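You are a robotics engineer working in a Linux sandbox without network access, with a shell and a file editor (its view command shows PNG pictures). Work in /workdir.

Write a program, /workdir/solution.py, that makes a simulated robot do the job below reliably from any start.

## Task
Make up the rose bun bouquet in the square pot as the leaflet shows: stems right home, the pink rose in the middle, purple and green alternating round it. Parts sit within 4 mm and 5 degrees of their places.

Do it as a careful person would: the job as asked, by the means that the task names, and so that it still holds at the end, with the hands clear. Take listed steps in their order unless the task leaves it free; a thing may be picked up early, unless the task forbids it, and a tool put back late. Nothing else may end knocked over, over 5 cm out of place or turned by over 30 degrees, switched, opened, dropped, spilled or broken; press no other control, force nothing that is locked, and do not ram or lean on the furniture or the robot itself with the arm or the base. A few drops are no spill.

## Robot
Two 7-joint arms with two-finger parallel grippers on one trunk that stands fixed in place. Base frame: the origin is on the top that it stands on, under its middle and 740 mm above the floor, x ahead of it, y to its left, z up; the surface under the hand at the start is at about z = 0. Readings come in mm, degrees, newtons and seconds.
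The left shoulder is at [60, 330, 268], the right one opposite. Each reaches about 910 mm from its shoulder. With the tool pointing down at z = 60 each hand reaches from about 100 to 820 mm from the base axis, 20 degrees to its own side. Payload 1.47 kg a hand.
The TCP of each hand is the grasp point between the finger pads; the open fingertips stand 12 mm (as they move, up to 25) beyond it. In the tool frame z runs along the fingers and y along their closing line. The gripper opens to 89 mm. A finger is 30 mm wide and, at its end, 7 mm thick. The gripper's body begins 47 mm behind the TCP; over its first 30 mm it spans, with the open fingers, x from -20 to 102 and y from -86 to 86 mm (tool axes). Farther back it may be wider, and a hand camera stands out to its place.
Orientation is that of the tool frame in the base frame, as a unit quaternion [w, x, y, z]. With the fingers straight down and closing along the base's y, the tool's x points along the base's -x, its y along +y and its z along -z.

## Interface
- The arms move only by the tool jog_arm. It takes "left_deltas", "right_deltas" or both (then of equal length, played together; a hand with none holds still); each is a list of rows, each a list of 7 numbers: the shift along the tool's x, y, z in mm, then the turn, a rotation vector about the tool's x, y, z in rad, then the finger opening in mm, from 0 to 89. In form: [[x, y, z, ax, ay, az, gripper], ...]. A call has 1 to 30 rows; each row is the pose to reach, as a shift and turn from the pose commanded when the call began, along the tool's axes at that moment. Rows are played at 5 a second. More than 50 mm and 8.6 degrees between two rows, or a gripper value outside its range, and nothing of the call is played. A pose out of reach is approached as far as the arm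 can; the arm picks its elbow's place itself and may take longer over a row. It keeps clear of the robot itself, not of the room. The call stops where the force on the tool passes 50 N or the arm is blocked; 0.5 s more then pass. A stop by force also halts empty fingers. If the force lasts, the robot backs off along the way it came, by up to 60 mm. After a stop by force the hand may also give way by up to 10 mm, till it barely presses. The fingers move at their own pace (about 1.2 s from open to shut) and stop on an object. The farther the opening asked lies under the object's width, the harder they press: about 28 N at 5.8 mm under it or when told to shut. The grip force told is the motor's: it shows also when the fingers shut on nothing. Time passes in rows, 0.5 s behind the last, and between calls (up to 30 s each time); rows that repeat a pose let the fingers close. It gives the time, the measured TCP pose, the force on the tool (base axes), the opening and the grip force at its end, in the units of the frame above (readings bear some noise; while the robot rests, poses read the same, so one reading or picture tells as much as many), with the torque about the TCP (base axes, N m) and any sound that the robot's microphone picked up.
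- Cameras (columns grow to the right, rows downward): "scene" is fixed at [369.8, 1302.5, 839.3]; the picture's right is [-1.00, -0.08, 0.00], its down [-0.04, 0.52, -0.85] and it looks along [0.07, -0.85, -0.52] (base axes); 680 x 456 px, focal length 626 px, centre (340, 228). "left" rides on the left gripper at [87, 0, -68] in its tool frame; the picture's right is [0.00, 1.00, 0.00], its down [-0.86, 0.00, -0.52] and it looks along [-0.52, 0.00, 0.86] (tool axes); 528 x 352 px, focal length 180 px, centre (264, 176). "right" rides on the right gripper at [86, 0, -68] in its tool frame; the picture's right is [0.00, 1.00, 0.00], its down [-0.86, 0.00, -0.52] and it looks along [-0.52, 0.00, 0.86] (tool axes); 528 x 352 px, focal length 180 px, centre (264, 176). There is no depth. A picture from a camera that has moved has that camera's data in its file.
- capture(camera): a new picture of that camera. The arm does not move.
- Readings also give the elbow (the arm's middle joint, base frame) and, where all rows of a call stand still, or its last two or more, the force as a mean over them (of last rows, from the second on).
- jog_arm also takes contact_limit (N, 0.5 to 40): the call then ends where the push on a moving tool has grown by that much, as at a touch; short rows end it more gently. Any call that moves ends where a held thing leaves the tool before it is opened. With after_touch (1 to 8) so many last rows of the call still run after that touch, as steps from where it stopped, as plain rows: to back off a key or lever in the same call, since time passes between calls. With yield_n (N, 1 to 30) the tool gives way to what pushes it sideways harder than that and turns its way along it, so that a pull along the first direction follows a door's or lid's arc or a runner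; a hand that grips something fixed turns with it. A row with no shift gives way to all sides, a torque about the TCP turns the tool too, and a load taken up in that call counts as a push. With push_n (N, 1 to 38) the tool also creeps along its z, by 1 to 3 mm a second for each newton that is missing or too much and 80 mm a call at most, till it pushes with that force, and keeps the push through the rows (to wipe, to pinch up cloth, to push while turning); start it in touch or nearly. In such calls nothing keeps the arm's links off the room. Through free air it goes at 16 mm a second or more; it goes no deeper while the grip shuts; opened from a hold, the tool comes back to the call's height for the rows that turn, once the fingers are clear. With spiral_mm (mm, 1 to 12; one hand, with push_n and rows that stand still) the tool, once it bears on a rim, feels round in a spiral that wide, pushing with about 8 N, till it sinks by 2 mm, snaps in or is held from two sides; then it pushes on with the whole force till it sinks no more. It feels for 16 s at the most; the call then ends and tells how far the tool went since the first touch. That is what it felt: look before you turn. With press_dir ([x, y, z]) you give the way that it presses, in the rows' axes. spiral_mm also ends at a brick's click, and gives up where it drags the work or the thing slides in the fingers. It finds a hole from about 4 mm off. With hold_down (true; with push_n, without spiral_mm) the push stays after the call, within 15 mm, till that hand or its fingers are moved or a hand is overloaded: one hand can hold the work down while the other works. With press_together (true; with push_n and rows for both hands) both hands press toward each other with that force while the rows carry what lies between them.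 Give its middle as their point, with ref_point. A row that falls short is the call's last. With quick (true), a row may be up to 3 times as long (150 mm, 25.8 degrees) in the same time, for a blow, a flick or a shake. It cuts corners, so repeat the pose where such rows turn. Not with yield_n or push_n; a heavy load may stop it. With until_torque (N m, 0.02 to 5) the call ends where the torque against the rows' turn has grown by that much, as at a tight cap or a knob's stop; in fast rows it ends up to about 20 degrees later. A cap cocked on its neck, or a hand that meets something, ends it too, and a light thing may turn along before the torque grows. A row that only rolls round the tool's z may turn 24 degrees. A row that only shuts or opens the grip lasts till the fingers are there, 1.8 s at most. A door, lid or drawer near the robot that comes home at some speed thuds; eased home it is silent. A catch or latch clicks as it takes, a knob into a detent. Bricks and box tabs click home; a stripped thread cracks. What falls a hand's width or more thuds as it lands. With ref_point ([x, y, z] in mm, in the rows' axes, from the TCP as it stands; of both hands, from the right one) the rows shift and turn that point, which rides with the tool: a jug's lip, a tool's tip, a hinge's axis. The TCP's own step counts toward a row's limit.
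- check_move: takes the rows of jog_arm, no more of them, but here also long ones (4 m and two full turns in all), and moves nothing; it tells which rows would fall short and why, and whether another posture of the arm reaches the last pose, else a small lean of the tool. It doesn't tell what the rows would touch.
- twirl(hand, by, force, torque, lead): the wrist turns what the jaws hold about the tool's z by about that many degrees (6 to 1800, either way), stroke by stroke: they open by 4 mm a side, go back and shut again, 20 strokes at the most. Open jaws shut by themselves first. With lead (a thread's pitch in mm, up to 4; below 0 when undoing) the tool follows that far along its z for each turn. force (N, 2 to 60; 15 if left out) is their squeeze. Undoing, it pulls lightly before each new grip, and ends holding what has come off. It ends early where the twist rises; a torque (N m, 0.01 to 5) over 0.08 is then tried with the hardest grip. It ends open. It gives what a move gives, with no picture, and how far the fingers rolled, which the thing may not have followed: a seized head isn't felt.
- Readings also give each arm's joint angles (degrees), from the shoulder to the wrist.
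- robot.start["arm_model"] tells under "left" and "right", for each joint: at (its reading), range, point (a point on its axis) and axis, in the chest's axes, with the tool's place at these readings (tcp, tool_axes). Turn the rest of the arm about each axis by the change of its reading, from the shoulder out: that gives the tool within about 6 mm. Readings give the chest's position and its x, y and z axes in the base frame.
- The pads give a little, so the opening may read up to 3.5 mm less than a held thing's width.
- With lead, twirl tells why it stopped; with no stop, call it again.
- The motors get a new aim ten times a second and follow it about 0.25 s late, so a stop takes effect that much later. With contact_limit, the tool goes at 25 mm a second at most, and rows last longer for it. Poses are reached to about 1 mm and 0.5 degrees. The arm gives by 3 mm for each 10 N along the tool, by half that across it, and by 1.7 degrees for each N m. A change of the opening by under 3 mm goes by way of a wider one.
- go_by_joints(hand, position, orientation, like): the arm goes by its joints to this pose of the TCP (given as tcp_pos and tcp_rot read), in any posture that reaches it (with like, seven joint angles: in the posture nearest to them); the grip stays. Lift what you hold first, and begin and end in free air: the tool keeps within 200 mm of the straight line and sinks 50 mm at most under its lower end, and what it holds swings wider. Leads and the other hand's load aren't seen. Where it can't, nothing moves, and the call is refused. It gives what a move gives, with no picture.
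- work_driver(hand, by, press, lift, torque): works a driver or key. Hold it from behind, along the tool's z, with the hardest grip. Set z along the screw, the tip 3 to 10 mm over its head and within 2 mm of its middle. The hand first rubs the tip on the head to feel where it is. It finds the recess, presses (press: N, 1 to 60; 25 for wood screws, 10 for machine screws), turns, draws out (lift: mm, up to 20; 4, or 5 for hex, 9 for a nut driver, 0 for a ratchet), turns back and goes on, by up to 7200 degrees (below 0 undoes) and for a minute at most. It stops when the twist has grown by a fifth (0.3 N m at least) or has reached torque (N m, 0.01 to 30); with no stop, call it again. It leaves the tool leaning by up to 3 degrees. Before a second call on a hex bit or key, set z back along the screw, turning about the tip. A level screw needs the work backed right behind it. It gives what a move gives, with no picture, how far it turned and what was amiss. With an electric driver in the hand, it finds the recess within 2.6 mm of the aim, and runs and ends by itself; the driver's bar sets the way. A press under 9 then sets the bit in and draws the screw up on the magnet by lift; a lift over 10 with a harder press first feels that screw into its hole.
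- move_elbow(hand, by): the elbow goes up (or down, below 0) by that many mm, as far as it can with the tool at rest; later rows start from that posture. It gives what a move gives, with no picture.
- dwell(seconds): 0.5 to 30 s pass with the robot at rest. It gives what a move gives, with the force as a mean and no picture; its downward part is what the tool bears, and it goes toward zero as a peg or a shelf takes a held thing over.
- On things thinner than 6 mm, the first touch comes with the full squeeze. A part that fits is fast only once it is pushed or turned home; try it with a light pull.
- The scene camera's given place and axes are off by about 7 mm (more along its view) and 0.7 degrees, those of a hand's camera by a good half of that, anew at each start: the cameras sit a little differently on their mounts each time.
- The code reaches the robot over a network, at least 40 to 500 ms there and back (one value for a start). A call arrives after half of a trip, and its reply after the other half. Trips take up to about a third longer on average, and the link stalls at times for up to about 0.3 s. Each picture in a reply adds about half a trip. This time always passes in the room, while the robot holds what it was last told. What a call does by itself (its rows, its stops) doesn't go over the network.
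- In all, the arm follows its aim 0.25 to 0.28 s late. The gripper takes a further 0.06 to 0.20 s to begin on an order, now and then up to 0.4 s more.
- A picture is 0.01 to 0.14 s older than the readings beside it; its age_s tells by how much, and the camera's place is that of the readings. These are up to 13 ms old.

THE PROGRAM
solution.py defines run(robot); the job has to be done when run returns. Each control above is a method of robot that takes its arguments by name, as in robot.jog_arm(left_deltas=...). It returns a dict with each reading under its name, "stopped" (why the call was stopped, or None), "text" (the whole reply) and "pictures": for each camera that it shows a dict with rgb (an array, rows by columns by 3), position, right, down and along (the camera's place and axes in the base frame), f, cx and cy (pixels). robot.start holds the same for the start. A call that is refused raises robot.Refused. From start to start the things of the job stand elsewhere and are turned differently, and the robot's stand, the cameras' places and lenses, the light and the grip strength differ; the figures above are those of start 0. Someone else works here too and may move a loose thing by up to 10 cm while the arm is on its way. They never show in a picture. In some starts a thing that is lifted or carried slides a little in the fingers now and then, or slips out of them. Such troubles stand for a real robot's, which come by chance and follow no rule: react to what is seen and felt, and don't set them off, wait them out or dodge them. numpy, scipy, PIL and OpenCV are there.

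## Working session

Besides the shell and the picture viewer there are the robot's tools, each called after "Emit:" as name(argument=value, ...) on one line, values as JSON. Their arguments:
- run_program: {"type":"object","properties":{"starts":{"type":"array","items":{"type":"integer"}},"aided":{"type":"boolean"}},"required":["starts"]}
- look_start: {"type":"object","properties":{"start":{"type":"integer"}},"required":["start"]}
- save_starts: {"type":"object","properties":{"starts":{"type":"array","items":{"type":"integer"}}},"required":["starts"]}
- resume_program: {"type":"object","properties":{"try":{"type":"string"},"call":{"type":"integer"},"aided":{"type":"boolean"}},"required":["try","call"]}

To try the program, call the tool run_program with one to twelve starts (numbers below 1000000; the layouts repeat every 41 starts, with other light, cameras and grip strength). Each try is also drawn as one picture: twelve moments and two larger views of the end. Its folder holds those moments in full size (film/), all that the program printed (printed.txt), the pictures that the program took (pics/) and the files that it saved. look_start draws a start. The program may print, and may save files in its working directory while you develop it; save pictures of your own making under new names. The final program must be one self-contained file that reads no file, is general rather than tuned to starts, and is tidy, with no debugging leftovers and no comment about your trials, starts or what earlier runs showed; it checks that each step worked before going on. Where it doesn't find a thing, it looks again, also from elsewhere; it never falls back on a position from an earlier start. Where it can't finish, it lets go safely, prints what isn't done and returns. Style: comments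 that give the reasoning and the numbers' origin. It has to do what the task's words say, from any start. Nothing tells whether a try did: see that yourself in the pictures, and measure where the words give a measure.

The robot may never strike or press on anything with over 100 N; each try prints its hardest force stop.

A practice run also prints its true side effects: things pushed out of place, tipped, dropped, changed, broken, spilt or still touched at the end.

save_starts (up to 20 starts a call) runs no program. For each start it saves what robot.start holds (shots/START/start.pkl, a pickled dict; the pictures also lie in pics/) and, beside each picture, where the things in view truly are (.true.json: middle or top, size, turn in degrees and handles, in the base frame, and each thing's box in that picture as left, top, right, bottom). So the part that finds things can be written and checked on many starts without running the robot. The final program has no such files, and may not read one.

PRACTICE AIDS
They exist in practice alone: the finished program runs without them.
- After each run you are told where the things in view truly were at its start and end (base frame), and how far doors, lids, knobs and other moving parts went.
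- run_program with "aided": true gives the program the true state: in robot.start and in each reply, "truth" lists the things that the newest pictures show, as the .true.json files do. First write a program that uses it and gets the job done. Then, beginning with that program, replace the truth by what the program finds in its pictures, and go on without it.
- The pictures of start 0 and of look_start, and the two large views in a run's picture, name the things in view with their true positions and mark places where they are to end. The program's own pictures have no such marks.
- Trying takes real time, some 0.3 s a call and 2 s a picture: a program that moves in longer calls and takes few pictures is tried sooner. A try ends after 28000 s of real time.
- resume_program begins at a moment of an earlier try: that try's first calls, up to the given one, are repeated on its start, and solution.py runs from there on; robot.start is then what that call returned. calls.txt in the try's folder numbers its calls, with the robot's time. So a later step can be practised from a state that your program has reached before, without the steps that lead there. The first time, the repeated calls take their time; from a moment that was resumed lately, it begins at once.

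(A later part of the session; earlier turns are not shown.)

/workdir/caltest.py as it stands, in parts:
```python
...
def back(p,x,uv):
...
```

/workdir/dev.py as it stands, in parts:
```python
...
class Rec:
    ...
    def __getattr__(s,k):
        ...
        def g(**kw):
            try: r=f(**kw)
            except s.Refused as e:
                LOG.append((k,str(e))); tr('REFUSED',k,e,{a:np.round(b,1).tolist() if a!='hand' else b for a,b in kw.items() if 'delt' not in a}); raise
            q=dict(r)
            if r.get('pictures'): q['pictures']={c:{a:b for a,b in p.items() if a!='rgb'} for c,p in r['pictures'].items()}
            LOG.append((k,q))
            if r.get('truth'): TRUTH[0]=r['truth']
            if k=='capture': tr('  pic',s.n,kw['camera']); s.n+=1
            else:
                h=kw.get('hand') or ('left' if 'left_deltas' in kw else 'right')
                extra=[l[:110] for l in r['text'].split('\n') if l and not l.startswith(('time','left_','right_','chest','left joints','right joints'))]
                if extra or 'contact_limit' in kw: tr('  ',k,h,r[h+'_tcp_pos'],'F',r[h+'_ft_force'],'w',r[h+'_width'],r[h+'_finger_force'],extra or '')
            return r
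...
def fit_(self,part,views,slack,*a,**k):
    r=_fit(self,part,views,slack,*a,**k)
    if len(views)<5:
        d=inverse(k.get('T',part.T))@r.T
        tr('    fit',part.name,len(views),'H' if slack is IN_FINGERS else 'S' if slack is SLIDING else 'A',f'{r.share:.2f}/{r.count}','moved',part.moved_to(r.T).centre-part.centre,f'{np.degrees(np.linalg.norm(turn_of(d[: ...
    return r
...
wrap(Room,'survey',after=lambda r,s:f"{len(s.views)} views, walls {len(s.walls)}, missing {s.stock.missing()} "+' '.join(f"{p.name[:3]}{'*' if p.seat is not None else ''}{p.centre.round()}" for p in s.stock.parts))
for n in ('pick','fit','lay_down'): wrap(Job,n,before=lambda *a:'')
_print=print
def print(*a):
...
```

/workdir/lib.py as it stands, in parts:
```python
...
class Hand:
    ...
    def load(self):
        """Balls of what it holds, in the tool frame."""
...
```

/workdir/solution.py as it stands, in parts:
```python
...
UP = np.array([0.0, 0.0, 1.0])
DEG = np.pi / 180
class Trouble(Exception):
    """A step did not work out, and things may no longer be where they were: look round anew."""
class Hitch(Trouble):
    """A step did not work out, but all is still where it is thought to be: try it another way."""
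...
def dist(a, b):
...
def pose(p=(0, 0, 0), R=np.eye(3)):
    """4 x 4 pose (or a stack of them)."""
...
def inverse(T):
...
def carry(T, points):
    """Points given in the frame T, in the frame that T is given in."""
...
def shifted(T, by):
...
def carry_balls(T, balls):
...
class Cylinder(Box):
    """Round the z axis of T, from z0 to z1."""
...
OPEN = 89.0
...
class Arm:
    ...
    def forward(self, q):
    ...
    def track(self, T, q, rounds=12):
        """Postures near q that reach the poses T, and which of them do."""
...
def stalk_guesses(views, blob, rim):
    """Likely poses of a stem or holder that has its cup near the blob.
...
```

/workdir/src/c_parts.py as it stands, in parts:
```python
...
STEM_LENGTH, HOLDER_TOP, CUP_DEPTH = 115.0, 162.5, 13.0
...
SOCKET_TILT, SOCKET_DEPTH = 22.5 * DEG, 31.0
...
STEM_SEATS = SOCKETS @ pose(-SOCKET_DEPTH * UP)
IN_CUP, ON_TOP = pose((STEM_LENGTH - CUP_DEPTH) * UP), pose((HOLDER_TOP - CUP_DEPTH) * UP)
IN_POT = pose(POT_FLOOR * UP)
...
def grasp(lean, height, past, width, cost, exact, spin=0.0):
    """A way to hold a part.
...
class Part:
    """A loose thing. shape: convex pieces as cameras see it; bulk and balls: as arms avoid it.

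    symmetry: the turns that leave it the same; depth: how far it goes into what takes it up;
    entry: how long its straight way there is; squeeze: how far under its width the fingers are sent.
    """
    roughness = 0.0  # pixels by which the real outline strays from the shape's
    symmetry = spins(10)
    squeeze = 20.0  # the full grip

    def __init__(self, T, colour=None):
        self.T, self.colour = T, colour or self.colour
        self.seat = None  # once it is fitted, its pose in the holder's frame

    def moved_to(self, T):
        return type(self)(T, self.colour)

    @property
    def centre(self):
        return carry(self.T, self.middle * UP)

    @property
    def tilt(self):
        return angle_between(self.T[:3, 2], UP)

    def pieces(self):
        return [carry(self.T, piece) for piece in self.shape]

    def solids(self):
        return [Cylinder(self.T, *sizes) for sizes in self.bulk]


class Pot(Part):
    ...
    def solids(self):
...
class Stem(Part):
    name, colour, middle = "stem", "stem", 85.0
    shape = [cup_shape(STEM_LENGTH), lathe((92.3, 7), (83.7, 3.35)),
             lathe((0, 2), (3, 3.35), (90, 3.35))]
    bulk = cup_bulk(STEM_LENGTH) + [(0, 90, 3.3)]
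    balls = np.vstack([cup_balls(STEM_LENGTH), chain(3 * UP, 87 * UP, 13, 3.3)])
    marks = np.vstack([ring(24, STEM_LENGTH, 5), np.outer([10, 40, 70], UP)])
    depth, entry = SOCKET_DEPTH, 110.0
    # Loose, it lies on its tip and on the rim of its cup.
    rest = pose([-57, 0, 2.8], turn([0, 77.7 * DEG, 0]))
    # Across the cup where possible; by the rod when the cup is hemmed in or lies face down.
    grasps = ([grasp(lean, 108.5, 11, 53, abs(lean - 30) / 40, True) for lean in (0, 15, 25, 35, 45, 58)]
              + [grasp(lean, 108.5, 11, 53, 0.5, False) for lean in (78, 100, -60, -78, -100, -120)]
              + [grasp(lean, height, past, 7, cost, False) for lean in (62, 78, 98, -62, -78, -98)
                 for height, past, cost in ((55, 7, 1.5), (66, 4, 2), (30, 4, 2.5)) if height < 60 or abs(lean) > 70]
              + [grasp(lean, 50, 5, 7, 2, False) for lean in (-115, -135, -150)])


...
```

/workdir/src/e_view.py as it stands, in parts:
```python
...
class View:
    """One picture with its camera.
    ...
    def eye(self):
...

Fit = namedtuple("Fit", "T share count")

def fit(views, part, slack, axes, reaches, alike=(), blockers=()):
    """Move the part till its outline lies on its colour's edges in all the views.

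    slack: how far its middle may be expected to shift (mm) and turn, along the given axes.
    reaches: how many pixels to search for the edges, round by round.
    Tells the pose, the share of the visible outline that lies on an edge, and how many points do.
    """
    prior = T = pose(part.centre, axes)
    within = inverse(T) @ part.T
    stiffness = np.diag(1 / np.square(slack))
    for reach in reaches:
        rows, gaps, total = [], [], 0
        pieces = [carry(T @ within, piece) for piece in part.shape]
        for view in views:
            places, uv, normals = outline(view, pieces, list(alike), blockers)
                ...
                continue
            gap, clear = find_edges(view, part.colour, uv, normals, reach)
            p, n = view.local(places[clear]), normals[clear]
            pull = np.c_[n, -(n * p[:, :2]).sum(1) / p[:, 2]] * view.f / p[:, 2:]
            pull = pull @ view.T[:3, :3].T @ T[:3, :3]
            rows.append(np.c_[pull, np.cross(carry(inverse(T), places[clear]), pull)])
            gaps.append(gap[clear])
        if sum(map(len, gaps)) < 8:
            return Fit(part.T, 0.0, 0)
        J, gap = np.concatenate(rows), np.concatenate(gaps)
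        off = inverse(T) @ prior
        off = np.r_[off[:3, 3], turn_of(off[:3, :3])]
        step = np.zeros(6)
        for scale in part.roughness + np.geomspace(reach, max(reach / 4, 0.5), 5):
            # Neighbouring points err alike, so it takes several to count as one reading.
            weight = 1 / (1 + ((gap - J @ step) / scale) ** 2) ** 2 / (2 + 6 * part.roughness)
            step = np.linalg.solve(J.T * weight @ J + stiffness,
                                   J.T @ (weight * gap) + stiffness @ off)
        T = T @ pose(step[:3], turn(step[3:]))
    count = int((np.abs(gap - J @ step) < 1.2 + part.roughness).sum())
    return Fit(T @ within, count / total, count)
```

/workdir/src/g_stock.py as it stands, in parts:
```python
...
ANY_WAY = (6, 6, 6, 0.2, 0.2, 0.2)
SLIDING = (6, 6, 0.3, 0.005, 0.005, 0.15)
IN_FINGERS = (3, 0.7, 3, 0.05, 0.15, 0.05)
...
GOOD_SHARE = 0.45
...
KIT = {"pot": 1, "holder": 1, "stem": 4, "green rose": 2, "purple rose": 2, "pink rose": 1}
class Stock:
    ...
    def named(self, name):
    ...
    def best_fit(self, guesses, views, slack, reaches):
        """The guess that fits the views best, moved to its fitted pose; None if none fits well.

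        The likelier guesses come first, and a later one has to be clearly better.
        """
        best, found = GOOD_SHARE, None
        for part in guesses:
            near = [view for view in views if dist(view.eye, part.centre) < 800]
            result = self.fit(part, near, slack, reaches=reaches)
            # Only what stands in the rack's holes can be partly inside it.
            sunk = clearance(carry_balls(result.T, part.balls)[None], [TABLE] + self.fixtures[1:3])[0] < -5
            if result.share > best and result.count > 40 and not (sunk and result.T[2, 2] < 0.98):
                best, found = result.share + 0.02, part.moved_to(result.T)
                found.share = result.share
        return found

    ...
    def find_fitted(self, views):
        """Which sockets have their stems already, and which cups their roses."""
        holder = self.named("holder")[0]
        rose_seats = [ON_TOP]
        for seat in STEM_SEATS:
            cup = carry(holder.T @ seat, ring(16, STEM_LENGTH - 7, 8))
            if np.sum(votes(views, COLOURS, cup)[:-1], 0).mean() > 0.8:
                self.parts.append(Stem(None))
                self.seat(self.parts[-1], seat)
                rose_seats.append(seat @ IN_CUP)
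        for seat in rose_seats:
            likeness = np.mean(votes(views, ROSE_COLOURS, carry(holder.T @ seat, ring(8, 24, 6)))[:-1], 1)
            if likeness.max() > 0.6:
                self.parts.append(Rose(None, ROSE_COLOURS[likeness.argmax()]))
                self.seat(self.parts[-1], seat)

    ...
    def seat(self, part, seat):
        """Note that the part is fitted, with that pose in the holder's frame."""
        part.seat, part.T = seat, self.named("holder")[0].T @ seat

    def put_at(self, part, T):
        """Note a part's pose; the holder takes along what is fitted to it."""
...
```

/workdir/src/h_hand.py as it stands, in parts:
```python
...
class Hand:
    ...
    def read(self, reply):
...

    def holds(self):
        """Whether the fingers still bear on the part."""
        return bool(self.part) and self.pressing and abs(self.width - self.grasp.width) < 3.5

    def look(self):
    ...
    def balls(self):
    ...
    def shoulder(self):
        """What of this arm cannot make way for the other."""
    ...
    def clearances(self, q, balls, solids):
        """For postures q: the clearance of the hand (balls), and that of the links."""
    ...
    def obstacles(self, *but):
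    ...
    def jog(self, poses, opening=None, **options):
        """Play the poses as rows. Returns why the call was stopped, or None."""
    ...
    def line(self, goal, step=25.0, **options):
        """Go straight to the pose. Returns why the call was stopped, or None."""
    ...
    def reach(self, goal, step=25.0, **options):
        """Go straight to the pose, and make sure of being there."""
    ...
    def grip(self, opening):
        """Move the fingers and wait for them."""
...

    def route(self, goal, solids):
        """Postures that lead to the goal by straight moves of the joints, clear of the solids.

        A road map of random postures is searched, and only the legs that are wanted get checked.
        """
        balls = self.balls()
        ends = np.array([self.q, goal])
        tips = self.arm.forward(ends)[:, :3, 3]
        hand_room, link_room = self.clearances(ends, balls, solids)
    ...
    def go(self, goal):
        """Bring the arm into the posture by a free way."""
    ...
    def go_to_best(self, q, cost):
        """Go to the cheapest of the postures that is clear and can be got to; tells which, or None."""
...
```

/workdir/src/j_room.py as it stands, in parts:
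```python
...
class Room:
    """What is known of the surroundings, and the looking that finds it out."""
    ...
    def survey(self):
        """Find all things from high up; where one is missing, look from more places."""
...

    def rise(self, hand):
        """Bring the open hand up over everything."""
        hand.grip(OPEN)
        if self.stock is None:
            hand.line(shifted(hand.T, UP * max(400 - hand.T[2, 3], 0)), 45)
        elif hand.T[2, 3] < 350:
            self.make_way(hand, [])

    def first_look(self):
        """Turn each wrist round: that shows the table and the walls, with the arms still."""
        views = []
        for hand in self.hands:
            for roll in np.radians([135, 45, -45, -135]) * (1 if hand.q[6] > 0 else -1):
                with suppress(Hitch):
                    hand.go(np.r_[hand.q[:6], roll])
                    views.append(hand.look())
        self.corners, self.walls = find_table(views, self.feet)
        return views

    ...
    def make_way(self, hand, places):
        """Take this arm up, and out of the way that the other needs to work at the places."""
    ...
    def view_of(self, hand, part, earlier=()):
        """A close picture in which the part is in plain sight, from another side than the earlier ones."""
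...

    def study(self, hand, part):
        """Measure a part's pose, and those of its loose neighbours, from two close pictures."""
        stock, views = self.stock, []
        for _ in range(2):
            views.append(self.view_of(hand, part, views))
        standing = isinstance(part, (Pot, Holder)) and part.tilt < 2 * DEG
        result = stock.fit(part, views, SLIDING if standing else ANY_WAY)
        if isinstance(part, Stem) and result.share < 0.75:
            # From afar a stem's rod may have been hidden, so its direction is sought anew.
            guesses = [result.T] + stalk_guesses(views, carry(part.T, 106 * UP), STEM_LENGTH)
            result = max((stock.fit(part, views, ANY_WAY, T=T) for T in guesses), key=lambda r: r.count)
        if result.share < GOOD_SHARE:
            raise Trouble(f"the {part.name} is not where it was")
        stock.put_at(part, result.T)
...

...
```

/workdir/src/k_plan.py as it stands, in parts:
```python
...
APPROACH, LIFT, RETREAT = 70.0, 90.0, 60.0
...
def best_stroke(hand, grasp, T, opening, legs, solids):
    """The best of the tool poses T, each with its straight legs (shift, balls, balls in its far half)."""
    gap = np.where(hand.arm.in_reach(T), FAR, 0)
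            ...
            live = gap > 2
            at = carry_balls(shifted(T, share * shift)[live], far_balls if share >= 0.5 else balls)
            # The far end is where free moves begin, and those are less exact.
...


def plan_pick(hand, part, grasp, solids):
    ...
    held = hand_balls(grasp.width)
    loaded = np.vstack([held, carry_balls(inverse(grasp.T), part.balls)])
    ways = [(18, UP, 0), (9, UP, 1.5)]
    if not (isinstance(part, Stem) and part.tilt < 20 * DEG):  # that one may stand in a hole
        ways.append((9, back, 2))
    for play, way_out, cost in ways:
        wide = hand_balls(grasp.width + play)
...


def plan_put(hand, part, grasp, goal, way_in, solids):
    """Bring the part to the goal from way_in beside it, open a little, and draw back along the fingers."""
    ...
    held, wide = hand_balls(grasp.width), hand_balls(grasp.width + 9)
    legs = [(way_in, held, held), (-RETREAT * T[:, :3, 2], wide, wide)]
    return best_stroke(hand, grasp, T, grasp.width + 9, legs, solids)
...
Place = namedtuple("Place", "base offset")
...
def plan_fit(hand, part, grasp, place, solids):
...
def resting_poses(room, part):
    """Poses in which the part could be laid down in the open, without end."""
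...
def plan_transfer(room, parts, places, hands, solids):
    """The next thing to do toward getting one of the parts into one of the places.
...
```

View /workdir/start0/pics/000_scene.png

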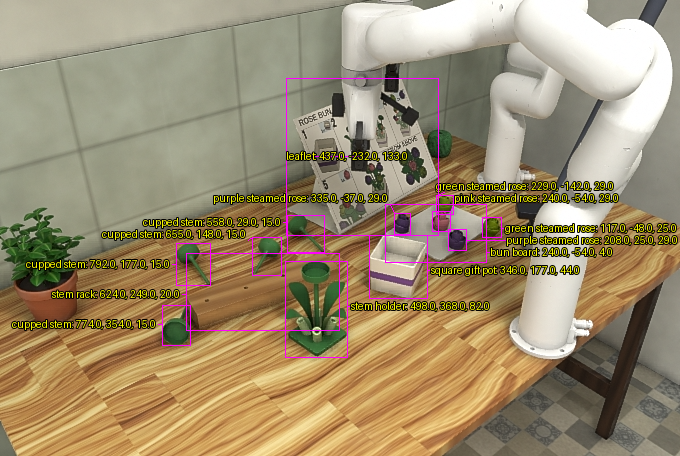

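```bash
cd /workdir && grep -il 'click\|sound\|heard\|thud' -r runs/*/printed.txt runs/*/calls.txt runs/*/trace.txt 2>/dev/null; for r in 005_start26 006_start26 007_start26 010_start0; do echo == $r; ls runs/$r | tr '\n' ' '; tail -c 1500 runs/$r/printed.txt; done; grep -h 'stopped in row' runs/011*/calls.txt | head -3; python3 - <<'E'
import pickle
s,L=pickle.load(open('/workdir/runs/011_start26/log.pkl','rb'))
for k,r in L:
    if not isinstance(r,str) and r.get('stopped'): print(r['stopped']); print(r['text'][:1500]); break
E
```

```text
== 005_start26
calls.txt film film.png log.pkl pics printed.txt solution.py 3.  57.  71. 100.] [ 21. -32.   0. 123.  57.  71. 101.] None [-0.2 -0.5  0.2] fk [-0.3 -0.1  0.3]
go right [ 350. -100.  400.] [ 38. -19.   0. 108.   0.  91. 128.] [ 34. -19.   4. 108.   1.  91. 127.] None [-0.1 -0.2  0. ] fk [-0.3  0.4  0.3]
line right [ 350. -100.  400.] err [-0.1 -0.2  0. ] None F [0.7, -0.6, 0.4] w 49.9 0.1 {}
go left [350.   27.1 498.9] [ 21. -32.   0. 123.  57.  71. 100.] [ 21. -32.   0. 123.  57.  71. 101.] None [-0.2 -0.5  0.2] fk [-0.3 -0.1  0.3]
go right [ 350. -100.  400.] [ 38. -19.   0. 108.   0.  91. 128.] [ 34. -19.   4. 108.   1.  91. 127.] None [-0.1 -0.2  0. ] fk [-0.3  0.4  0.3]
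line right [ 350. -100.  400.] err [-0.1 -0.2  0. ] None F [0.0, 0.6, 1.2] w 0.0 23.2 {}
go left [350.   27.1 498.9] [ 21. -32.   0. 123.  57.  71. 100.] [ 21. -32.   0. 123.  57.  71. 101.] None [-0.2 -0.5  0.2] fk [-0.3 -0.1  0.3]
go right [ 350. -100.  400.] [ 38. -19.   0. 108.   0.  91.  38.] [ 37. -19.   1. 108.   0.  91.  38.] None [ 0.1  0.4 -0.1] fk [ 0.1  0.1 -0.5]
line right [ 350. -100.  400.] err [ 0.1  0.2 -0.2] None F [1.2, 0.4, -0.4] w 50.1 0.1 {}
go left [350.   27.1 498.9] [ 21. -32.   0. 123.  57.  71. 100.] [ 21. -32.   0. 123.  57.  71. 101.] None [-0.2 -0.5  0.2] fk [-0.3 -0.1  0.3]
no ik right [ 350. -100.  400.]
line right [ 350. -100.  400.] err [ 0.1  0.2 -0.2] None F [0.1, -0.4, 0.1] w 50.1 0.0 {}
go left [350.   27.1 498.9] [ 21. -32.   0. 123.  57.  71. 100.] [ 21. -32.   0. 123.  57.  71. 101.] None [-0.2 -0.5  0.2] fk [-0.3 -0.1  0.3]
== 006_start26
calls.txt film film.png log.pkl pics printed.txt solution.py 18 336.73 148.88]
cannot go [333.38 348.   140.68]
no free way for the left arm
no free way for the left arm
no free way for the left arm
cannot go [289.21 324.52 162.53]
no free way for the left arm
no free way for the left arm
no free way for the left arm
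cannot go [297.99  41.3  124.13]
no free way for the left arm
no free way for the left arm
no free way for the left arm
cannot go [259.25  89.14 143.98]
no free way for the left arm
no free way for the left arm
no free way for the left arm
cannot go [305.87 116.35 124.13]
no free way for the left arm
no free way for the left arm
no free way for the left arm
cannot go [258.04  77.61 143.98]
no free way for the left arm
no free way for the left arm
no free way for the left arm
cannot go [317.47  77.19 124.13]
no free way for the left arm
no free way for the left arm
no free way for the left arm
cannot go [256.26  83.63 143.98]
no free way for the left arm
no free way for the left arm
no free way for the left arm
cannot go [258.83  29.7  124.13]
no free way for the left arm
no free way for the left arm
cannot go [483.34 150.91 138.33]
{<<run_path>.Camera object at 0x7f94a281b9d0>: np.int64(59), <<run_path>.Camera object at 0x7f94a1c557f0>: np.int64(190)} 0.662834644317627 [[ 1.    0.   -0.   -1.85]
 [-0.    1.    0.   -1.16]
 [ 0.   -0.    1.   -3.2 ]
 [ 0.    0.    0.    1.  ]] [[ 1.   -0.   -0.01  1.67]
 [ 0.    1.   -0.    2.95]
 [ 0.01  0.    1.   -2.32]
 [ 0.    0.    0.    1.  ]] [-0.47  2.19 -0.05] [-0.14  0.18 -0.42]
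== 007_start26
calls.txt film film.png log.pkl pics printed.txt solution.py t': 6} 
   dwell right [300.0, -479.7, 400.2] F [0.0, -0.5, 0.5] w 88.9 0.0 {'seconds': 0.5} 
26 None [ -0.16  -0.14 -25.09] [-2.17 -0.55  3.97]
   jog_arm left [270.7, 152.7, 171.0] F [-0.4, -1.0, 1.8] w 53.9 27.3 {'contact_limit': 6} ["stopped in row 3 (left hand): the force on the tool changed by as much as was asked; the commanded pose now lies on the row's line, as far along as the tool got"]
   dwell right [300.0, -479.7, 400.2] F [0.5, 0.2, 0.6] w 88.9 0.1 {'seconds': 0.5} 
30 stopped in row 3 (left hand): the force on the tool changed by as much as was asked; the commanded pose now lies on the row's line, as far along as the tool got [ -0.75   0.24 -25.12] [-1.09  0.19  2.25]
     T cupped stem [572.0, 166.0, 15.0] -160.0 78
     T cupped stem [454.0, 261.0, 66.0] -91.0 1
     T cupped stem [268.0, 128.0, 114.0] -159.0 23
   jog_arm left [270.9, 152.8, 170.7] F [0.4, 1.3, 8.1] w 53.9 27.3 {'push_n': 8} 
8 None [ -0.68  -0.13 -25.35] [-1.94 -0.27  7.98]
   jog_arm left [271.6, 152.7, 170.3] F [-0.5, 2.8, 14.3] w 53.9 27.0 {'push_n': 15} 
15 None [ -0.71  -1.01 -25.73] [-3.07  0.78 14.23]
   jog_arm left [271.6, 152.9, 170.8] F [0.1, -0.4, -0.3] w 66.7 0.1  
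   jog_arm left [272.5, 178.1, 229.0] F [0.1, 0.1, 0.3] w 66.7 0.1  
     T square gift pot [264.0, 85.0, 44.0] -51.0 0
     T stem holder [264.0, 86.0, 128.0] 129.0 0
     T cupped stem [572.0, 166.0, 15.0] -160.0 78
     T cupped stem [454.0, 261.0, 66.0] -91.0 1
     T cupped stem [268.0, 127.0, 114.0] -161.0 22
== 010_start0
calls.txt film film.png log.pkl pics printed.txt solution.py 67
    stopped in row 10 (left hand): the force on the tool changed by as much as was asked; the commanded pose now lies on the row's line, as far along as the tool got [-0.22  1.18  0.53] [0.  0.7 2. ]
purple rose pick 2.3072948273057814
   ask 52 51.6 0.0 [0.  0.3 0.7]
   ask 49 48.3 0.2 [-0.9 -1.   0.2]
   ask 46 46.9 2.3 [0.3 0.  0.9]
   ask 43 46.9 14.4 [ 0.8 -0.5  0. ]
   ask 40 46.9 27.1 [-0.8 -0.4 -0.1]
   ask 0 46.9 26.7 [-0.3  0.4 -0.6]
   lifted 46.9 27.5 [-0.5, 0.9, -0.4]
purple rose put 2.275680455902521
    stopped in row 9 (left hand): the force on the tool changed by as much as was asked; the commanded pose now lies on the row's line, as far along as the tool got [ 0.46 -0.28  1.33] [0.1 0.3 1. ]
     T purple steamed rose [207.0, 25.0, 29.0] 83.0 0
     T purple steamed rose [335.0, -37.0, 29.0] -37.0 0
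stem pick inf
ERR unsupported operand type(s) for -: 'NoneType' and 'float'
stem pick 2.5510051252776784
   ask 0 7.2 27.6 [-0.3  0.3  0.1]
   lifted 7.2 27.9 [-1.2, -0.8, 0.3]
0.9770114942528736 85 [[ 1.    0.    0.   -0.56]
 [-0.    1.    0.02  2.69]
 [-0.   -0.02  1.    1.34]
 [ 0.    0.    0.    1.  ]]
stopped in row 24 (left hand): the force on the tool changed by as much as was asked; the commanded pose now lies on the row's line, as far along as the tool got 32.8
     T cupped stem [774.0, 354.0, 15.0] 153.0 78
     T cupped stem [792.0, 177.0, 15.0] 39.0 78
     T cupped stem [653.0, 146.0, 15.0] -12.0 78
     T cupped stem [558.0, 29.0, 15.0] 42.0 78
stopped in row 18 (left hand): the force on the tool changed by as much as was asked; the commanded pose now lies on the row's line, as far along as the tool got
time: 115.4
left_tcp_pos: [262.8, 84.8, 212.9]
left_tcp_rot: [0.005, 0.941, 0.337, -0.005]
left_ft_force: [-0.4, -0.4, 0.0]
left_wrist_torque: [0.03, 0.03, -0.02]
left_width: 51.3
left_finger_force: 16.9
left_joint angles: [49.0, -29.5, 0.8, 147.1, 1.3, 62.2, 88.5]
left_elbow: [-6.4, 406.7, 550.4]
right_tcp_pos: [296.5, -299.2, 365.7]
right_tcp_rot: [0.0, 0.895, -0.447, 0.001]
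right_ft_force: [0.1, 0.5, 0.9]
right_wrist_torque: [0.01, -0.04, -0.01]
right_width: 88.9
right_finger_force: 0.0
right_joint angles: [31.0, -47.7, -13.1, 131.2, -9.8, 95.6, 74.2]
right_elbow: [-88.9, -434.9, 504.1]
left joints allow a turn about the tool's z of: [330.0, -130.0]
chest position: [-0.1, -0.0, 268.1]
chest axes: [[1.0, 0.0, 0.0], [0.0, 1.0, 0.0], [0.0, 0.0, 1.0]]
stopped in row 18 (left hand): the force on the tool changed by as much as was asked; the commanded pose now lies on the row's line, as far along as the tool got
```

```bash
cd /workdir && cat replay.py rp.py fake.py pics.py lay.py; python3 -c "
import json
d=json.load(open('shots/26/pics/000_scene.true.json')) if __import__('os').path.exists('shots/26/pics/000_scene.true.json') else None
print(json.dumps(d)[:3000])"; ls shots/26 shots/26/pics
```

```text
# replay.py run  -> runs the run's own solution.py (or, with 'new', the present one) against the logged replies
import sys,pickle,glob,cv2,os
def replayer(run):
    start,LOG=pickle.load(open(f'runs/{run}/log.pkl','rb'))
    pics=[f for f in sorted(glob.glob(f'runs/{run}/pics/*.png'),key=lambda f:int(os.path.basename(f).split('_')[0])) if not os.path.basename(f).startswith('000')]
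    class Stop(BaseException): pass
    class R:
        class Refused(Exception): pass
        def __init__(s): s.start=start; s.i=0; s.p=0; s.until=1e9; s.Stop=Stop
        def __getattr__(s,k):
            def g(**kw):
                if s.i>=min(len(LOG),s.until): raise Stop()
                k0,r=LOG[s.i]; s.i+=1
                assert k0==k,(s.i,k0,k)
                if isinstance(r,str): raise s.Refused(r)
                if k=='capture':
                    r=dict(r); r['pictures']={c:dict(p,rgb=cv2.imread(pics[s.p])[...,::-1].copy()) for c,p in r['pictures'].items()}; s.p+=1
                return r
            return g
    return R()
import sys,importlib.util
from replay import replayer
def rp(run,until,path=None):
    """replay up to call number `until`; returns (module, job)"""
    sp=importlib.util.spec_from_file_location('sol',path or f'runs/{run}/solution.py'); m=importlib.util.module_from_spec(sp); sp.loader.exec_module(m)
    R=replayer(run); R.until=until; job=m.Job(R)
    try: job.work()
    except R.Stop: pass
    except Exception as e: print('EXC',repr(e))
    return m,job
from off import *
import json,glob
exec(open('devbase.py').read())
def truth_of(s):
    seen={}
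    for f in glob.glob(f'shots/{s}/pics/*.true.json'):
        for t in json.load(open(f))['things']: seen[(t['name'],tuple(t['centre']))]=t
    return [seen[k] for k in sorted(seen)]
class Fake:
    class Refused(Exception): pass
    def __init__(s,n):
        s.start=pickle.load(open(f'shots/{n}/start.pkl','rb')); s.start['truth']=truth_of(n)
        s.arm={h:Arm(s.start,h) for h in HANDS}; s.q={h:np.radians(s.start[h+'_joint angles']) for h in HANDS}; s.w={h:89. for h in HANDS}
    def reply(s):
        r=dict(stopped=None,text='')
        for h in HANDS:
            T=s.arm[h].forward(s.q[h])[0]; x,y,z,w=Rotation.from_matrix(T[:3,:3]).as_quat()
            r.update({h+'_tcp_pos':T[:3,3],h+'_tcp_rot':[w,x,y,z],h+'_joint angles':np.degrees(s.q[h]),h+'_width':s.w[h],h+'_ft_force':[0,0,0],h+'_finger_force':0})
        return r
    def go_by_joints(s,hand,position,orientation,like): s.q[hand]=np.radians(like); return s.reply()
    def capture(s,camera): return dict(pictures=s.start['pictures'],text='')
    def jog_arm(s,**kw):
        for h in HANDS:
            if h+'_deltas' in kw:
                T0=s.arm[h].forward(s.q[h])[0]
                for r in kw[h+'_deltas']:
                    q,ok=s.arm[h].track((T0@pose(r[:3],turn(r[3:6])))[None],s.q[h][None]); s.q[h]=q[0]; s.w[h]=r[6]
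        return s.reply()
import sys,glob,cv2,os,numpy as np
# pics.py run i,j,k cols scale
P=[f for f in sorted(glob.glob(f'runs/{sys.argv[1]}/pics/*.png'),key=lambda f:int(os.path.basename(f).split('_')[0])) if not os.path.basename(f).startswith('000')]
I=[j for a in sys.argv[2].split(',') for j in (range(int(a.split('-')[0]),int(a.split('-')[1])+1) if '-' in a else [int(a)])]
s=float(sys.argv[4]); c=int(sys.argv[3]); ims=[]
for i in I:
    im=cv2.resize(cv2.imread(P[i]),(int(528*s),int(352*s)),interpolation=cv2.INTER_CUBIC); cv2.putText(im,str(i),(3,20),0,.7,(0,255,255),2); ims.append(im)
while len(ims)%c: ims.append(ims[0]*0)
cv2.imwrite('v/a.png',np.vstack([np.hstack(ims[i:i+c]) for i in range(0,len(ims),c)]))
import json,glob,sys
for s in range(41):
    try: fs=glob.glob(f'shots/{s}/pics/*.true.json')
    except: continue
    if not fs: continue
    seen={}
    for f in fs:
        for t in json.load(open(f))['things']:
            seen[(t['name'],tuple(t['centre']))]=t
    print('---',s)
    for k in sorted(seen):
        t=seen[k]; print('  ',t['name'][:14].ljust(14),[int(x) for x in t['centre']],int(t['yaw']),t['tilt'], {a:b for a,b in t.items() if a not in('name','centre','yaw','tilt','box','size','foot_top_z')} or '', t['size'] if s<2 else '')
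{"time_s": 0.0, "things": [{"name": "square gift pot", "centre": [264.0, 85.0, 44.0], "size": [100.0, 100.0, 87.0], "yaw": -51.0, "tilt": 0, "foot_top_z": [0.0, 87.0], "box": [283, 223, 342, 286]}, {"name": "stem holder", "centre": [278.0, 321.0, 82.0], "size": [156.0, 156.0, 163.0], "yaw": 163.0, "tilt": 0, "foot_top_z": [0.0, 163.0], "box": [187, 199, 241, 262]}, {"name": "pink steamed rose", "centre": [399.0, -222.0, 29.0], "size": [49.0, 49.0, 41.0], "yaw": -93.0, "tilt": 0, "foot_top_z": [8.0, 49.0], "box": [443, 216, 461, 235]}, {"name": "cupped stem", "centre": [503.0, 478.0, 15.0], "size": [55.0, 52.0, 115.0], "yaw": 19.0, "tilt": 78, "foot_top_z": [-25.0, 55.0], "box": [156, 129, 200, 153]}, {"name": "purple steamed rose", "centre": [137.0, -27.0, 21.0], "size": [49.0, 49.0, 41.0], "yaw": 33.0, "tilt": 0, "foot_top_z": [0.0, 41.0], "box": [342, 311, 361, 331]}, {"name": "cupped stem", "centre": [572.0, 166.0, 15.0], "size": [55.0, 52.0, 115.0], "yaw": -160.0, "tilt": 78, "foot_top_z": [-25.0, 55.0]}, {"name": "green steamed rose", "centre": [347.0, -294.0, 29.0], "size": [49.0, 49.0, 41.0], "yaw": -23.0, "tilt": 0, "foot_top_z": [8.0, 49.0], "box": [470, 242, 489, 260]}, {"name": "cupped stem", "centre": [454.0, 261.0, 66.0], "size": [55.0, 52.0, 115.0], "yaw": -91.0, "tilt": 1, "foot_top_z": [7.0, 124.0], "box": [241, 146, 264, 173]}, {"name": "purple steamed rose", "centre": [450.0, -150.0, 29.0], "size": [49.0, 49.0, 41.0], "yaw": 47.0, "tilt": 0, "foot_top_z": [8.0, 49.0], "box": [415, 192, 432, 212]}, {"name": "cupped stem", "centre": [452.0, 179.0, 66.0], "size": [55.0, 52.0, 115.0], "yaw": -91.0, "tilt": 2, "foot_top_z": [7.0, 124.0], "box": [274, 154, 295, 179]}, {"name": "green steamed rose", "centre": [441.0, -299.0, 29.0], "size": [49.0, 49.0, 41.0],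 "yaw": 117.0, "tilt": 0, "foot_top_z": [8.0, 49.0], "box": [477, 205, 495, 225]}, {"name": "bun board", "centre": [399.0, -222.0, 4.0], "size": [230.0, 170.0, 8.0], "yaw": -93.0, "tilt": 0, "foot_top_z": [0.0, 8.0], "box": [396, 188, 503, 273]}, {"name": "leaflet", "centre": [652.0, -165.0, 133.0], "size": [420.0, 193.0, 265.0], "yaw": -84.0, "tilt": 0, "foot_top_z": [0.0, 265.0], "box": [358, 47, 553, 171]}]}
shots/26:
pics
start.pkl

shots/26/pics:
000_left.json
000_left.png
000_left.true.json
000_right.json
000_right.png
000_right.true.json
000_scene.json
000_scene.png
000_scene.true.json
```

```bash
cd /workdir && python3 - <<'E'
import re
def sub(f,a,b):
    s=open(f).read(); assert a in s,(f,a); open(f,'w').write(s.replace(a,b,1))
# --- view
sub('src/e_view.py','Fit = namedtuple("Fit", "T share count")','''# A fitted pose, how many points of the outline are in sight, and the share of them that lie on an edge.
Fit = namedtuple("Fit", "T seen share")''')
sub('src/e_view.py','''    Tells the pose, the share of the visible outline that lies on an edge, and how many points do.
''','')
sub('src/e_view.py','return Fit(part.T, 0.0, 0)','return Fit(part.T, total, 0.0)')
sub('src/e_view.py','''    count = int((np.abs(gap - J @ step) < 1.2 + part.roughness).sum())
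    return Fit(T @ within, count / total, count)''','''    return Fit(T @ within, total, (np.abs(gap - J @ step) < 1.2 + part.roughness).sum() / total)''')
# --- stock
sub('src/g_stock.py','result.count > 40 and','result.seen > 70 and')
sub('src/g_stock.py','''                found.share = result.share
''','')
sub('src/g_stock.py','''    @property
    def begun(self):
        return any(holder.seat is not None for holder in self.named("holder"))
''','''    @property
    def holder(self):
        return next(iter(self.named("holder")), None)

    @property
    def begun(self):
        return bool(self.holder) and self.holder.seat is not None

    def taken(self, seat):
        """The part that is fitted there (a pose in the holder's frame), or None."""
        return next((part for part in self.parts if part.seat is not None
                     and dist(part.seat[:3, 3], seat[:3, 3]) < 10), None)
''')
sub('src/g_stock.py','''        holder = self.named("holder")[0]
        rose_seats''','''        holder = self.holder
        rose_seats''')
sub('src/g_stock.py','''part.seat, part.T = seat, self.named("holder")[0].T @ seat
''','''part.seat, part.T = seat, self.holder.T @ seat

    def unseat(self, part, T):
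        """Note that the part is loose again, and with it whatever sits on it."""
        if isinstance(part, Holder):
            loose = self.parts
        else:
            loose = [part, self.taken(part.seat @ IN_CUP) if isinstance(part, Stem) else None]
        for other in filter(None, loose):
            other.seat = None
        part.T = T

    def keep_off(self, part):
        """Someone has moved the part: till it is found, it may be anywhere within 100 mm."""
        height = HOLDER_TOP + 80 if part.seat is not None else carry(part.T, part.marks)[:, 2].max()
        self.fixtures.append(Cylinder(pose(part.centre * [1, 1, 0]), 0, height, 170))
''')
# --- parts
sub('src/c_parts.py','''        self.seat = None  # once it is fitted, its pose in the holder's frame
''','''        self.seat = None  # once it is fitted, its pose in the holder's frame
        self.checked = False  # whether it has been seen to sit there
''')
sub('src/c_parts.py','''"stem", "stem", 85.0''','''"stem", "stem", 100.0''')
sub('src/c_parts.py','''    squeeze = 20.0  # the full grip
''','''    squeeze = 20.0  # the full grip
    push = 6.0
''')
sub('src/c_parts.py','''squeeze: how far under its width the fingers are sent.
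''','''squeeze: how far under its width the fingers are sent;
    push: the force (N) that takes it home.
''')
sub('src/c_parts.py','''    depth, entry = SOCKET_DEPTH, 110.0''','''    depth, entry, push = SOCKET_DEPTH, 110.0, 12.0''')
# --- plan
sub('src/k_plan.py','''    ways = [(18, UP, 0), (9, UP, 1.5)]
    if not (isinstance(part, Stem) and part.tilt < 20 * DEG):  # that one may stand in a hole
        ways.append((9, back, 2))
''','''    if part.tilt < 35 * DEG:  # it may stand in a hole or a cup
        ways = [(18, part.T[:3, 2], 0), (9, part.T[:3, 2], 1.5)] + [(9, back, 2)] * isinstance(part, Rose)
    else:
        ways = [(18, UP, 0), (9, UP, 1.5), (9, back, 2)]
''')
sub('src/k_plan.py','''    legs = [(way_in, held, held), (-RETREAT * T[:, :3, 2], wide, wide)]''','''    loaded = np.vstack([held, carry_balls(inverse(grasp.T), part.balls)])
    legs = [(way_in, held, loaded), (-RETREAT * T[:, :3, 2], wide, wide)]''')
sub('src/k_plan.py','far_balls if share >= 0.5 else balls','far_balls if share > 0.7 else balls')
sub('src/k_plan.py','(shift, balls, balls in its far half)','(shift, balls, balls at its far end)')

# --- room
s=open('src/j_room.py').read()
i=s.index('    def study(self, hand, part):')
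s=s[:i]+'''    def close_views(self, hand, part):
        first = self.view_of(hand, part)
        return [first, self.view_of(hand, part, [first])]

    def measure(self, part, views):
        """Correct a part's pose from close pictures."""
        stock = self.stock
        standing = isinstance(part, (Pot, Holder)) and part.tilt < 2 * DEG
        result = stock.fit(part, views, SLIDING if standing else ANY_WAY)
        if isinstance(part, Stem) and result.share < 0.75:
            # From afar a stem's rod may have been hidden, so its direction is sought anew.
            guesses = [result.T] + stalk_guesses(views, carry(part.T, 106 * UP), STEM_LENGTH)
            result = max((stock.fit(part, views, ANY_WAY, T=T) for T in guesses), key=lambda r: r.seen * r.share)
        if result.share < GOOD_SHARE:
            stock.keep_off(part)
            raise Trouble(f"the {part.name} is not where it was")
        stock.put_at(part, result.T)

    def study(self, hand, part):
        """Measure a part's pose, and those of its loose neighbours, from two close pictures."""
        views = self.close_views(hand, part)
        self.measure(part, views)
        for other in self.stock.parts:
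            if other not in (part, hand.part) and other.seat is None and dist(other.centre, part.centre) < 130:
                result = self.stock.fit(other, views, SLIDING)
                if result.share > 0.6 and result.seen > 130:
                    self.stock.put_at(other, result.T)

    def has_moved(self, part, view):
        """Whether one picture shows that the part has left its place; None if it shows too little of it."""
        result = self.stock.fit(part, [view], SLIDING)
        if result.seen < 40:
            return None
        # One picture alone may be 2.5 mm off.
        shift = dist(carry(result.T, part.marks), carry(part.T, part.marks)).max()
        return bool(result.share < GOOD_SHARE or shift > 4)

'''
a=s.index('    def rise(self, hand):'); b=s.index('    def first_look(self):')
s=s[:a]+'''    def rise(self, hand):
        """Bring the empty hand up over everything, straight up as far as that way is free."""
        T = shifted(hand.T, np.outer(np.arange(0, max(400 - hand.T[2, 3], 1), 15), UP))
        q, free = hand.arm.track(T, np.tile(hand.q, (len(T), 1)))
        if self.stock:
            gap = np.minimum(*hand.clearances(q, hand.balls(), hand.obstacles()))
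            free &= gap > min(gap[0] - 2, 10)
        steps = np.cumprod(free).sum()
        if steps > 1:
            hand.line(T[steps - 1], 30)
        if self.stock and hand.T[2, 3] < 350:
            self.make_way(hand, [])
        hand.grip(OPEN)

'''+s[b:]
open('src/j_room.py','w').write(s)
E
cat > src/m_job.py <<'E'
# ------------------------------------------------------------------ the job

# The task allows 4 mm; the pictures measure to about 1 mm.
TOLERANCE = 3.0
MOST_SETBACKS, MOST_TRANSFERS = 25, 60


class Job:
    def __init__(self, robot):
        self.room = Room(robot)

    @property
    def stock(self):
        return self.room.stock

    def next_step(self):
        """The leaflet's first step that is not done: the name of the part wanted, and its places."""
        stock = self.stock
        if not stock.begun:
            return "holder", [Place(pot, IN_POT) for pot in stock.named("pot")]
        stems = [stock.taken(seat) for seat in STEM_SEATS]
        if not all(stems):
            return "stem", [Place(stock.holder, seat) for seat, stem in zip(STEM_SEATS, stems) if not stem]
        roses = [stock.taken(seat @ IN_CUP) for seat in STEM_SEATS]
        for colour in ("green", "purple"):
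            # Colours alternate: the next cup must not have this one, nor the opposite cup the other.
            places = [Place(stems[k], IN_CUP) for k in range(4) if not roses[k] and all(
                (rose.colour == colour) == ((k - i) % 2 == 0) for i, rose in enumerate(roses) if rose)]
            if places:
                return colour + " rose", places
        return None if stock.taken(ON_TOP) else ("pink rose", [Place(stock.holder, ON_TOP)])

    def transfer(self, name, places):
        """Fit one such part, or lay one out so that it can be fitted next."""
        room = self.room
        parts = [part for part in self.stock.named(name) if part.seat is None]
        if not parts or not places:
            raise Trouble(f"the {name if places else 'pot'} is not to be found")
        # For the first choice the other arm counts as out of the way, but for its shoulder.
        plan = plan_transfer(room, parts, places, room.hands,
                             lambda hand, *but: room.solids(*but) + hand.other.shoulder())
        if not plan.part:
            raise Trouble(f"there is no way to get a {name} into its place")
        hand, part, base = plan.pick.hand, plan.part, plan.place.base
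        room.make_way(hand.other, [part.centre, base.centre] + ([] if plan.rest is None else [plan.rest[:3, 3]]))
        hand.grip(OPEN)
        if isinstance(base, Pot):
            room.study(hand, base)
        room.study(hand, part)
        plan = plan_transfer(room, [part], [plan.place], [hand], lambda h, *but: (
            h.obstacles(*but) if h is hand else room.solids(*but) + hand.shoulder()))
        if not plan.part:
            raise Hitch(f"seen from close by, the {hand.name} hand cannot take the {name}")
        self.pick(part, plan.pick)
        if plan.rest is None:
            self.fit(hand, plan.place)
        else:
            self.lay_down(hand, plan.rest)

    def pick(self, part, stroke):
        hand = stroke.hand
        hand.grip(stroke.opening)
        hand.go(stroke.q)
        entry = hand.T
        try:
            # Someone may move it up to the last moment, so it is looked at before and after the way in.
            if self.room.has_moved(part, hand.look()):
                raise Hitch(f"the {part.name} has shifted")
            hand.reach(stroke.T, 5, contact_limit=8)
            if self.room.has_moved(part, hand.look()):
                raise Hitch(f"the {part.name} has shifted")
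            hand.grip(stroke.grasp.width - part.squeeze)
            if not hand.grips(stroke.grasp):
                raise Trouble(f"the fingers shut to {hand.width:.0f} mm, which is not the {part.name}")
        except Trouble:
            hand.shunned.append(stroke.q)
            hand.grip(stroke.opening)
            hand.line(entry)
            raise
        # The fingers have centred it between them.
        T = inverse(part.T) @ hand.T
        off = carry(inverse(T), stroke.grasp.T[2, 3] * UP)[1]
        hand.part, hand.grasp = part, stroke.grasp._replace(T=T @ pose([0, off, 0]))
        hand.reach(shifted(hand.T, stroke.way_out), 12)
        self.watch_load(hand)

    def watch_load(self, hand):
        """Take a picture, and see in it how the part lies in the fingers now. Returns the view."""
        part, view = hand.part, hand.look()
        bare = View(view.picture, view.camera, view.width)
        result = self.stock.fit(part, [bare], IN_FINGERS, view.tool[:3, :3], T=view.tool @ inverse(hand.grasp.T))
        if not hand.grips(hand.grasp) or result.share < GOOD_SHARE:
            raise Trouble(f"the {part.name} has slipped")
        hand.grasp = hand.grasp._replace(T=inverse(result.T) @ view.tool)
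        part.T = result.T
        return view

    def stroke_to(self, hand, place):
        stroke = plan_fit(hand, hand.part, hand.grasp, place, hand.obstacles())
        if not stroke.hand:
            raise Hitch(f"as it is held, the {hand.part.name} cannot be fitted")
        return stroke

    def fit(self, hand, place):
        """Put the held part into its place, right home."""
        room, stock, part = self.room, self.stock, hand.part
        root = stock.holder if stock.begun else place.base
        # Stop high over the place first, to see that the pot still stands there.
        q = self.stroke_to(hand, place).q
        heights = np.array([120, 80, 40])
        q, reached = hand.arm.track(shifted(hand.arm.forward(q), np.outer(heights, UP)), np.tile(q, (3, 1)))
        hand.go_to_best(q[reached], -heights[reached])
        in_doubt = room.has_moved(root, self.watch_load(hand)) is not False
        for _ in range(3):
            if in_doubt:
                room.study(hand, root)
            if self.insert(hand, place, root):
                break
            in_doubt = True
        else:
            raise Trouble(f"the {part.name} does not go into its place")
        self.let_go(hand)
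        part.checked = False
        if isinstance(part, Holder):
            part.T = root.T @ place.offset
            stock.seat(part, np.eye(4))
            stock.seat(root, inverse(IN_POT))
        else:
            stock.seat(part, place.base.seat @ place.offset)

    def insert(self, hand, place, root):
        """One go at the place. Tells whether the part is home; if not, it has been drawn back."""
        part, stroke = hand.part, self.stroke_to(hand, place)
        hand.go(stroke.q)
        # The part's turn about its own axis stays as planned while the rest is corrected.
        seat = stroke.T @ inverse(stroke.grasp.T)

        def over(height):
            return seat @ pose(height * UP) @ hand.grasp.T

        def short():
            return carry(inverse(seat), part.T[:3, 3])[2]

        home = False
        try:
            if hand.line(over(part.depth + 12), 5, contact_limit=6):
                return False
            if self.room.has_moved(root, self.watch_load(hand)):
                return False
            hand.reach(over(part.depth + 5))
            touched = hand.line(over(-6), 3, contact_limit=4)
            if touched and hand.grips(hand.grasp) and (isinstance(part, Stem) or short() > 2):
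                # What has come down on the rim feels round for the opening.
                on_rim = short() > max(part.depth - 8, part.depth / 2)
                hand.press(-seat[:3, 2], part.push, **({"spiral_mm": 4} if on_rim else {}))
            if not hand.grips(hand.grasp):
                raise Trouble(f"the {part.name} has slipped")
            home = bool(touched) and abs(short()) < TOLERANCE + 1
            return home
        finally:
            if not home:
                hand.shunned.append(stroke.q)
                hand.line(over(part.entry), 12)

    def let_go(self, hand):
        opening, hand.part = hand.width + 9, None
        hand.grip(opening)
        hand.line(hand.T @ pose(-RETREAT * UP), 12)

    def lay_down(self, hand, rest=None):
        """Lay the held part down in that pose, or else wherever there is room."""
        part = hand.part
        for rest in [rest] * (rest is not None) + list(islice(resting_poses(self.room, part), 200)):
            stroke = plan_put(hand, part, hand.grasp, rest, LIFT * UP, hand.obstacles())
            if stroke.hand:
                break
        else:
            raise Trouble(f"there is no room to lay the {part.name} down")
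        hand.go(stroke.q)
        with suppress(Trouble):
            self.watch_load(hand)
        goal = stroke.T @ inverse(stroke.grasp.T) @ hand.grasp.T
        hand.line(shifted(goal, -6 * UP), 4, contact_limit=4)
        if not hand.grips(hand.grasp):
            raise Trouble(f"the {part.name} has slipped")
        self.let_go(hand)
        part.T = stroke.T @ inverse(stroke.grasp.T)

    def inspect(self):
        """See from close by that each fitted part sits in its place; one that does not counts as loose."""
        room, stock = self.room, self.stock
        # A stem that bears a rose is judged by the rose, and the pot by the holder.
        fitted = [part for part in stock.parts if part.seat is not None and not isinstance(part, Pot)
                  and not (isinstance(part, Stem) and stock.taken(part.seat @ IN_CUP))]

        def misplaced(part, result):
            return result.share < GOOD_SHARE or dist(part.moved_to(result.T).centre, part.centre) > TOLERANCE

        for _ in range(len(fitted)):
            part = next((part for part in fitted if not part.checked), None)
            if not part:
                return
            hand = min(room.hands, key=lambda hand: dist(hand.T[:3, 3], part.centre))
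            room.make_way(hand.other, [part.centre])
            views = room.close_views(hand, part)
            room.measure(stock.holder, views)
            result = stock.fit(part, views, ANY_WAY)
            if result.share < GOOD_SHARE:
                raise Trouble(f"the {part.name} is not in its place")
            if misplaced(part, result):
                stock.unseat(part, result.T)
                raise Hitch(f"the {part.name} does not sit right")
            part.checked = True
            # Whatever else looks disturbed in these pictures gets a look of its own.
            for other in fitted:
                if other is not part:
                    result = stock.fit(other, views, ANY_WAY)
                    other.checked &= not (result.seen > 100 and misplaced(other, result))

    def free_hands(self):
        """Lay down what is still held; what has slipped out has to be found again."""
        for hand in self.room.hands:
            if hand.part:
                hand.grip(hand.opening)
                if hand.grips(hand.grasp):
                    self.lay_down(hand)
                else:
                    self.stock.parts.remove(hand.part)
                    hand.part = None
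                    raise Trouble(f"the {hand.name} hand has lost its load")

    def work(self):
        """Do the leaflet's steps till all are done, or the setbacks are too many."""
        stale, setbacks = True, 0
        for _ in range(MOST_TRANSFERS):
            try:
                self.free_hands()
                if stale:
                    self.room.survey()
                    stale = False
                self.inspect()
                step = self.next_step()
                if not step:
                    return True
                self.transfer(*step)
            except Trouble as trouble:
                print(f"Setback: {trouble}.")
                stale, setbacks = stale or not isinstance(trouble, Hitch), setbacks + 1
                if setbacks == MOST_SETBACKS:
                    break
        return False

    def leave(self):
        """Let go of everything and take the hands up."""
        for hand in self.room.hands:
            with suppress(Trouble):
                if hand.part and hand.grips(hand.grasp):
                    with suppress(Trouble):
                        self.lay_down(hand)
                if hand.part:
                    # There is no better place than right under the hand.
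                    hand.line(shifted(hand.T, -hand.T[2, 3] * UP), contact_limit=4)
                    self.let_go(hand)
                self.room.rise(hand)

    def open_points(self):
        """The parts that have not been seen to sit in their places."""
        parts = self.stock.parts if self.stock else []
        left = {name: count - sum(part.name == name and part.seat is not None for part in parts)
                for name, count in KIT.items() if name != "pot"}
        return [f"{count} x {name}" for name, count in left.items() if count] or ["the last inspection"]


def run(robot):
    job = Job(robot)
    done = job.work()
    job.leave()
    print("The bouquet is made up." if done else "Not done: " + ", ".join(job.open_points()) + ".")
E
python3 - <<'E'
def sub(f,a,b):
    s=open(f).read(); assert a in s,(f,a); open(f,'w').write(s.replace(a,b,1))
sub('/workdir/src/h_hand.py','''    def holds(self):
        """Whether the fingers still bear on the part."""
        return bool(self.part) and self.pressing and abs(self.width - self.grasp.width) < 3.5
''','''    def grips(self, grasp):
        """Whether the fingers bear on something as wide as that grasp takes."""
        return self.pressing and abs(self.width - grasp.width) < 3.5
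''')
sub('/workdir/src/h_hand.py','''    def route(self, goal, solids):''','''    def press(self, direction, force, **options):
        """Creep that way till the push has that force."""
        self.jog([self.T] * 10, push_n=force, press_dir=(direction @ self.T[:3, :3]).tolist(), **options)

    def route(self, goal, solids):''')
sub('/workdir/dev.py',"f'{r.share:.2f}/{r.count}','moved',part.moved_to(r.T).centre-part.centre","f'{r.share:.2f}/{r.seen}','moved',part.moved_to(r.T).centre-part.moved_to(k.get('T',part.T)).centre")
sub('/workdir/dev.py',"if extra or 'contact_limit' in kw:","if extra or 'contact_limit' in kw or 'push_n' in kw:")
sub('/workdir/dev.py',"for n in ('pick','fit','lay_down')","for n in ('pick','fit','lay_down','insert','inspect','leave')")
sub('/workdir/dev.py',"extra=[l[:110] for","extra=[l[:230].replace('the force on the tool changed by as much as was asked; the commanded pose now lies on the row\\'s line, as far along as the tool got','touch') for")
E
./build.sh dev.py; python3 -c "import ast;ast.parse(open('solution.py').read())"; (python3 t2.py 0 1 2 3 4 5 6 7 8 9 10 11 12 13 14 > v/t2a.txt 2>&1 &) ; sleep 1; echo ok
```

```text
ok
```

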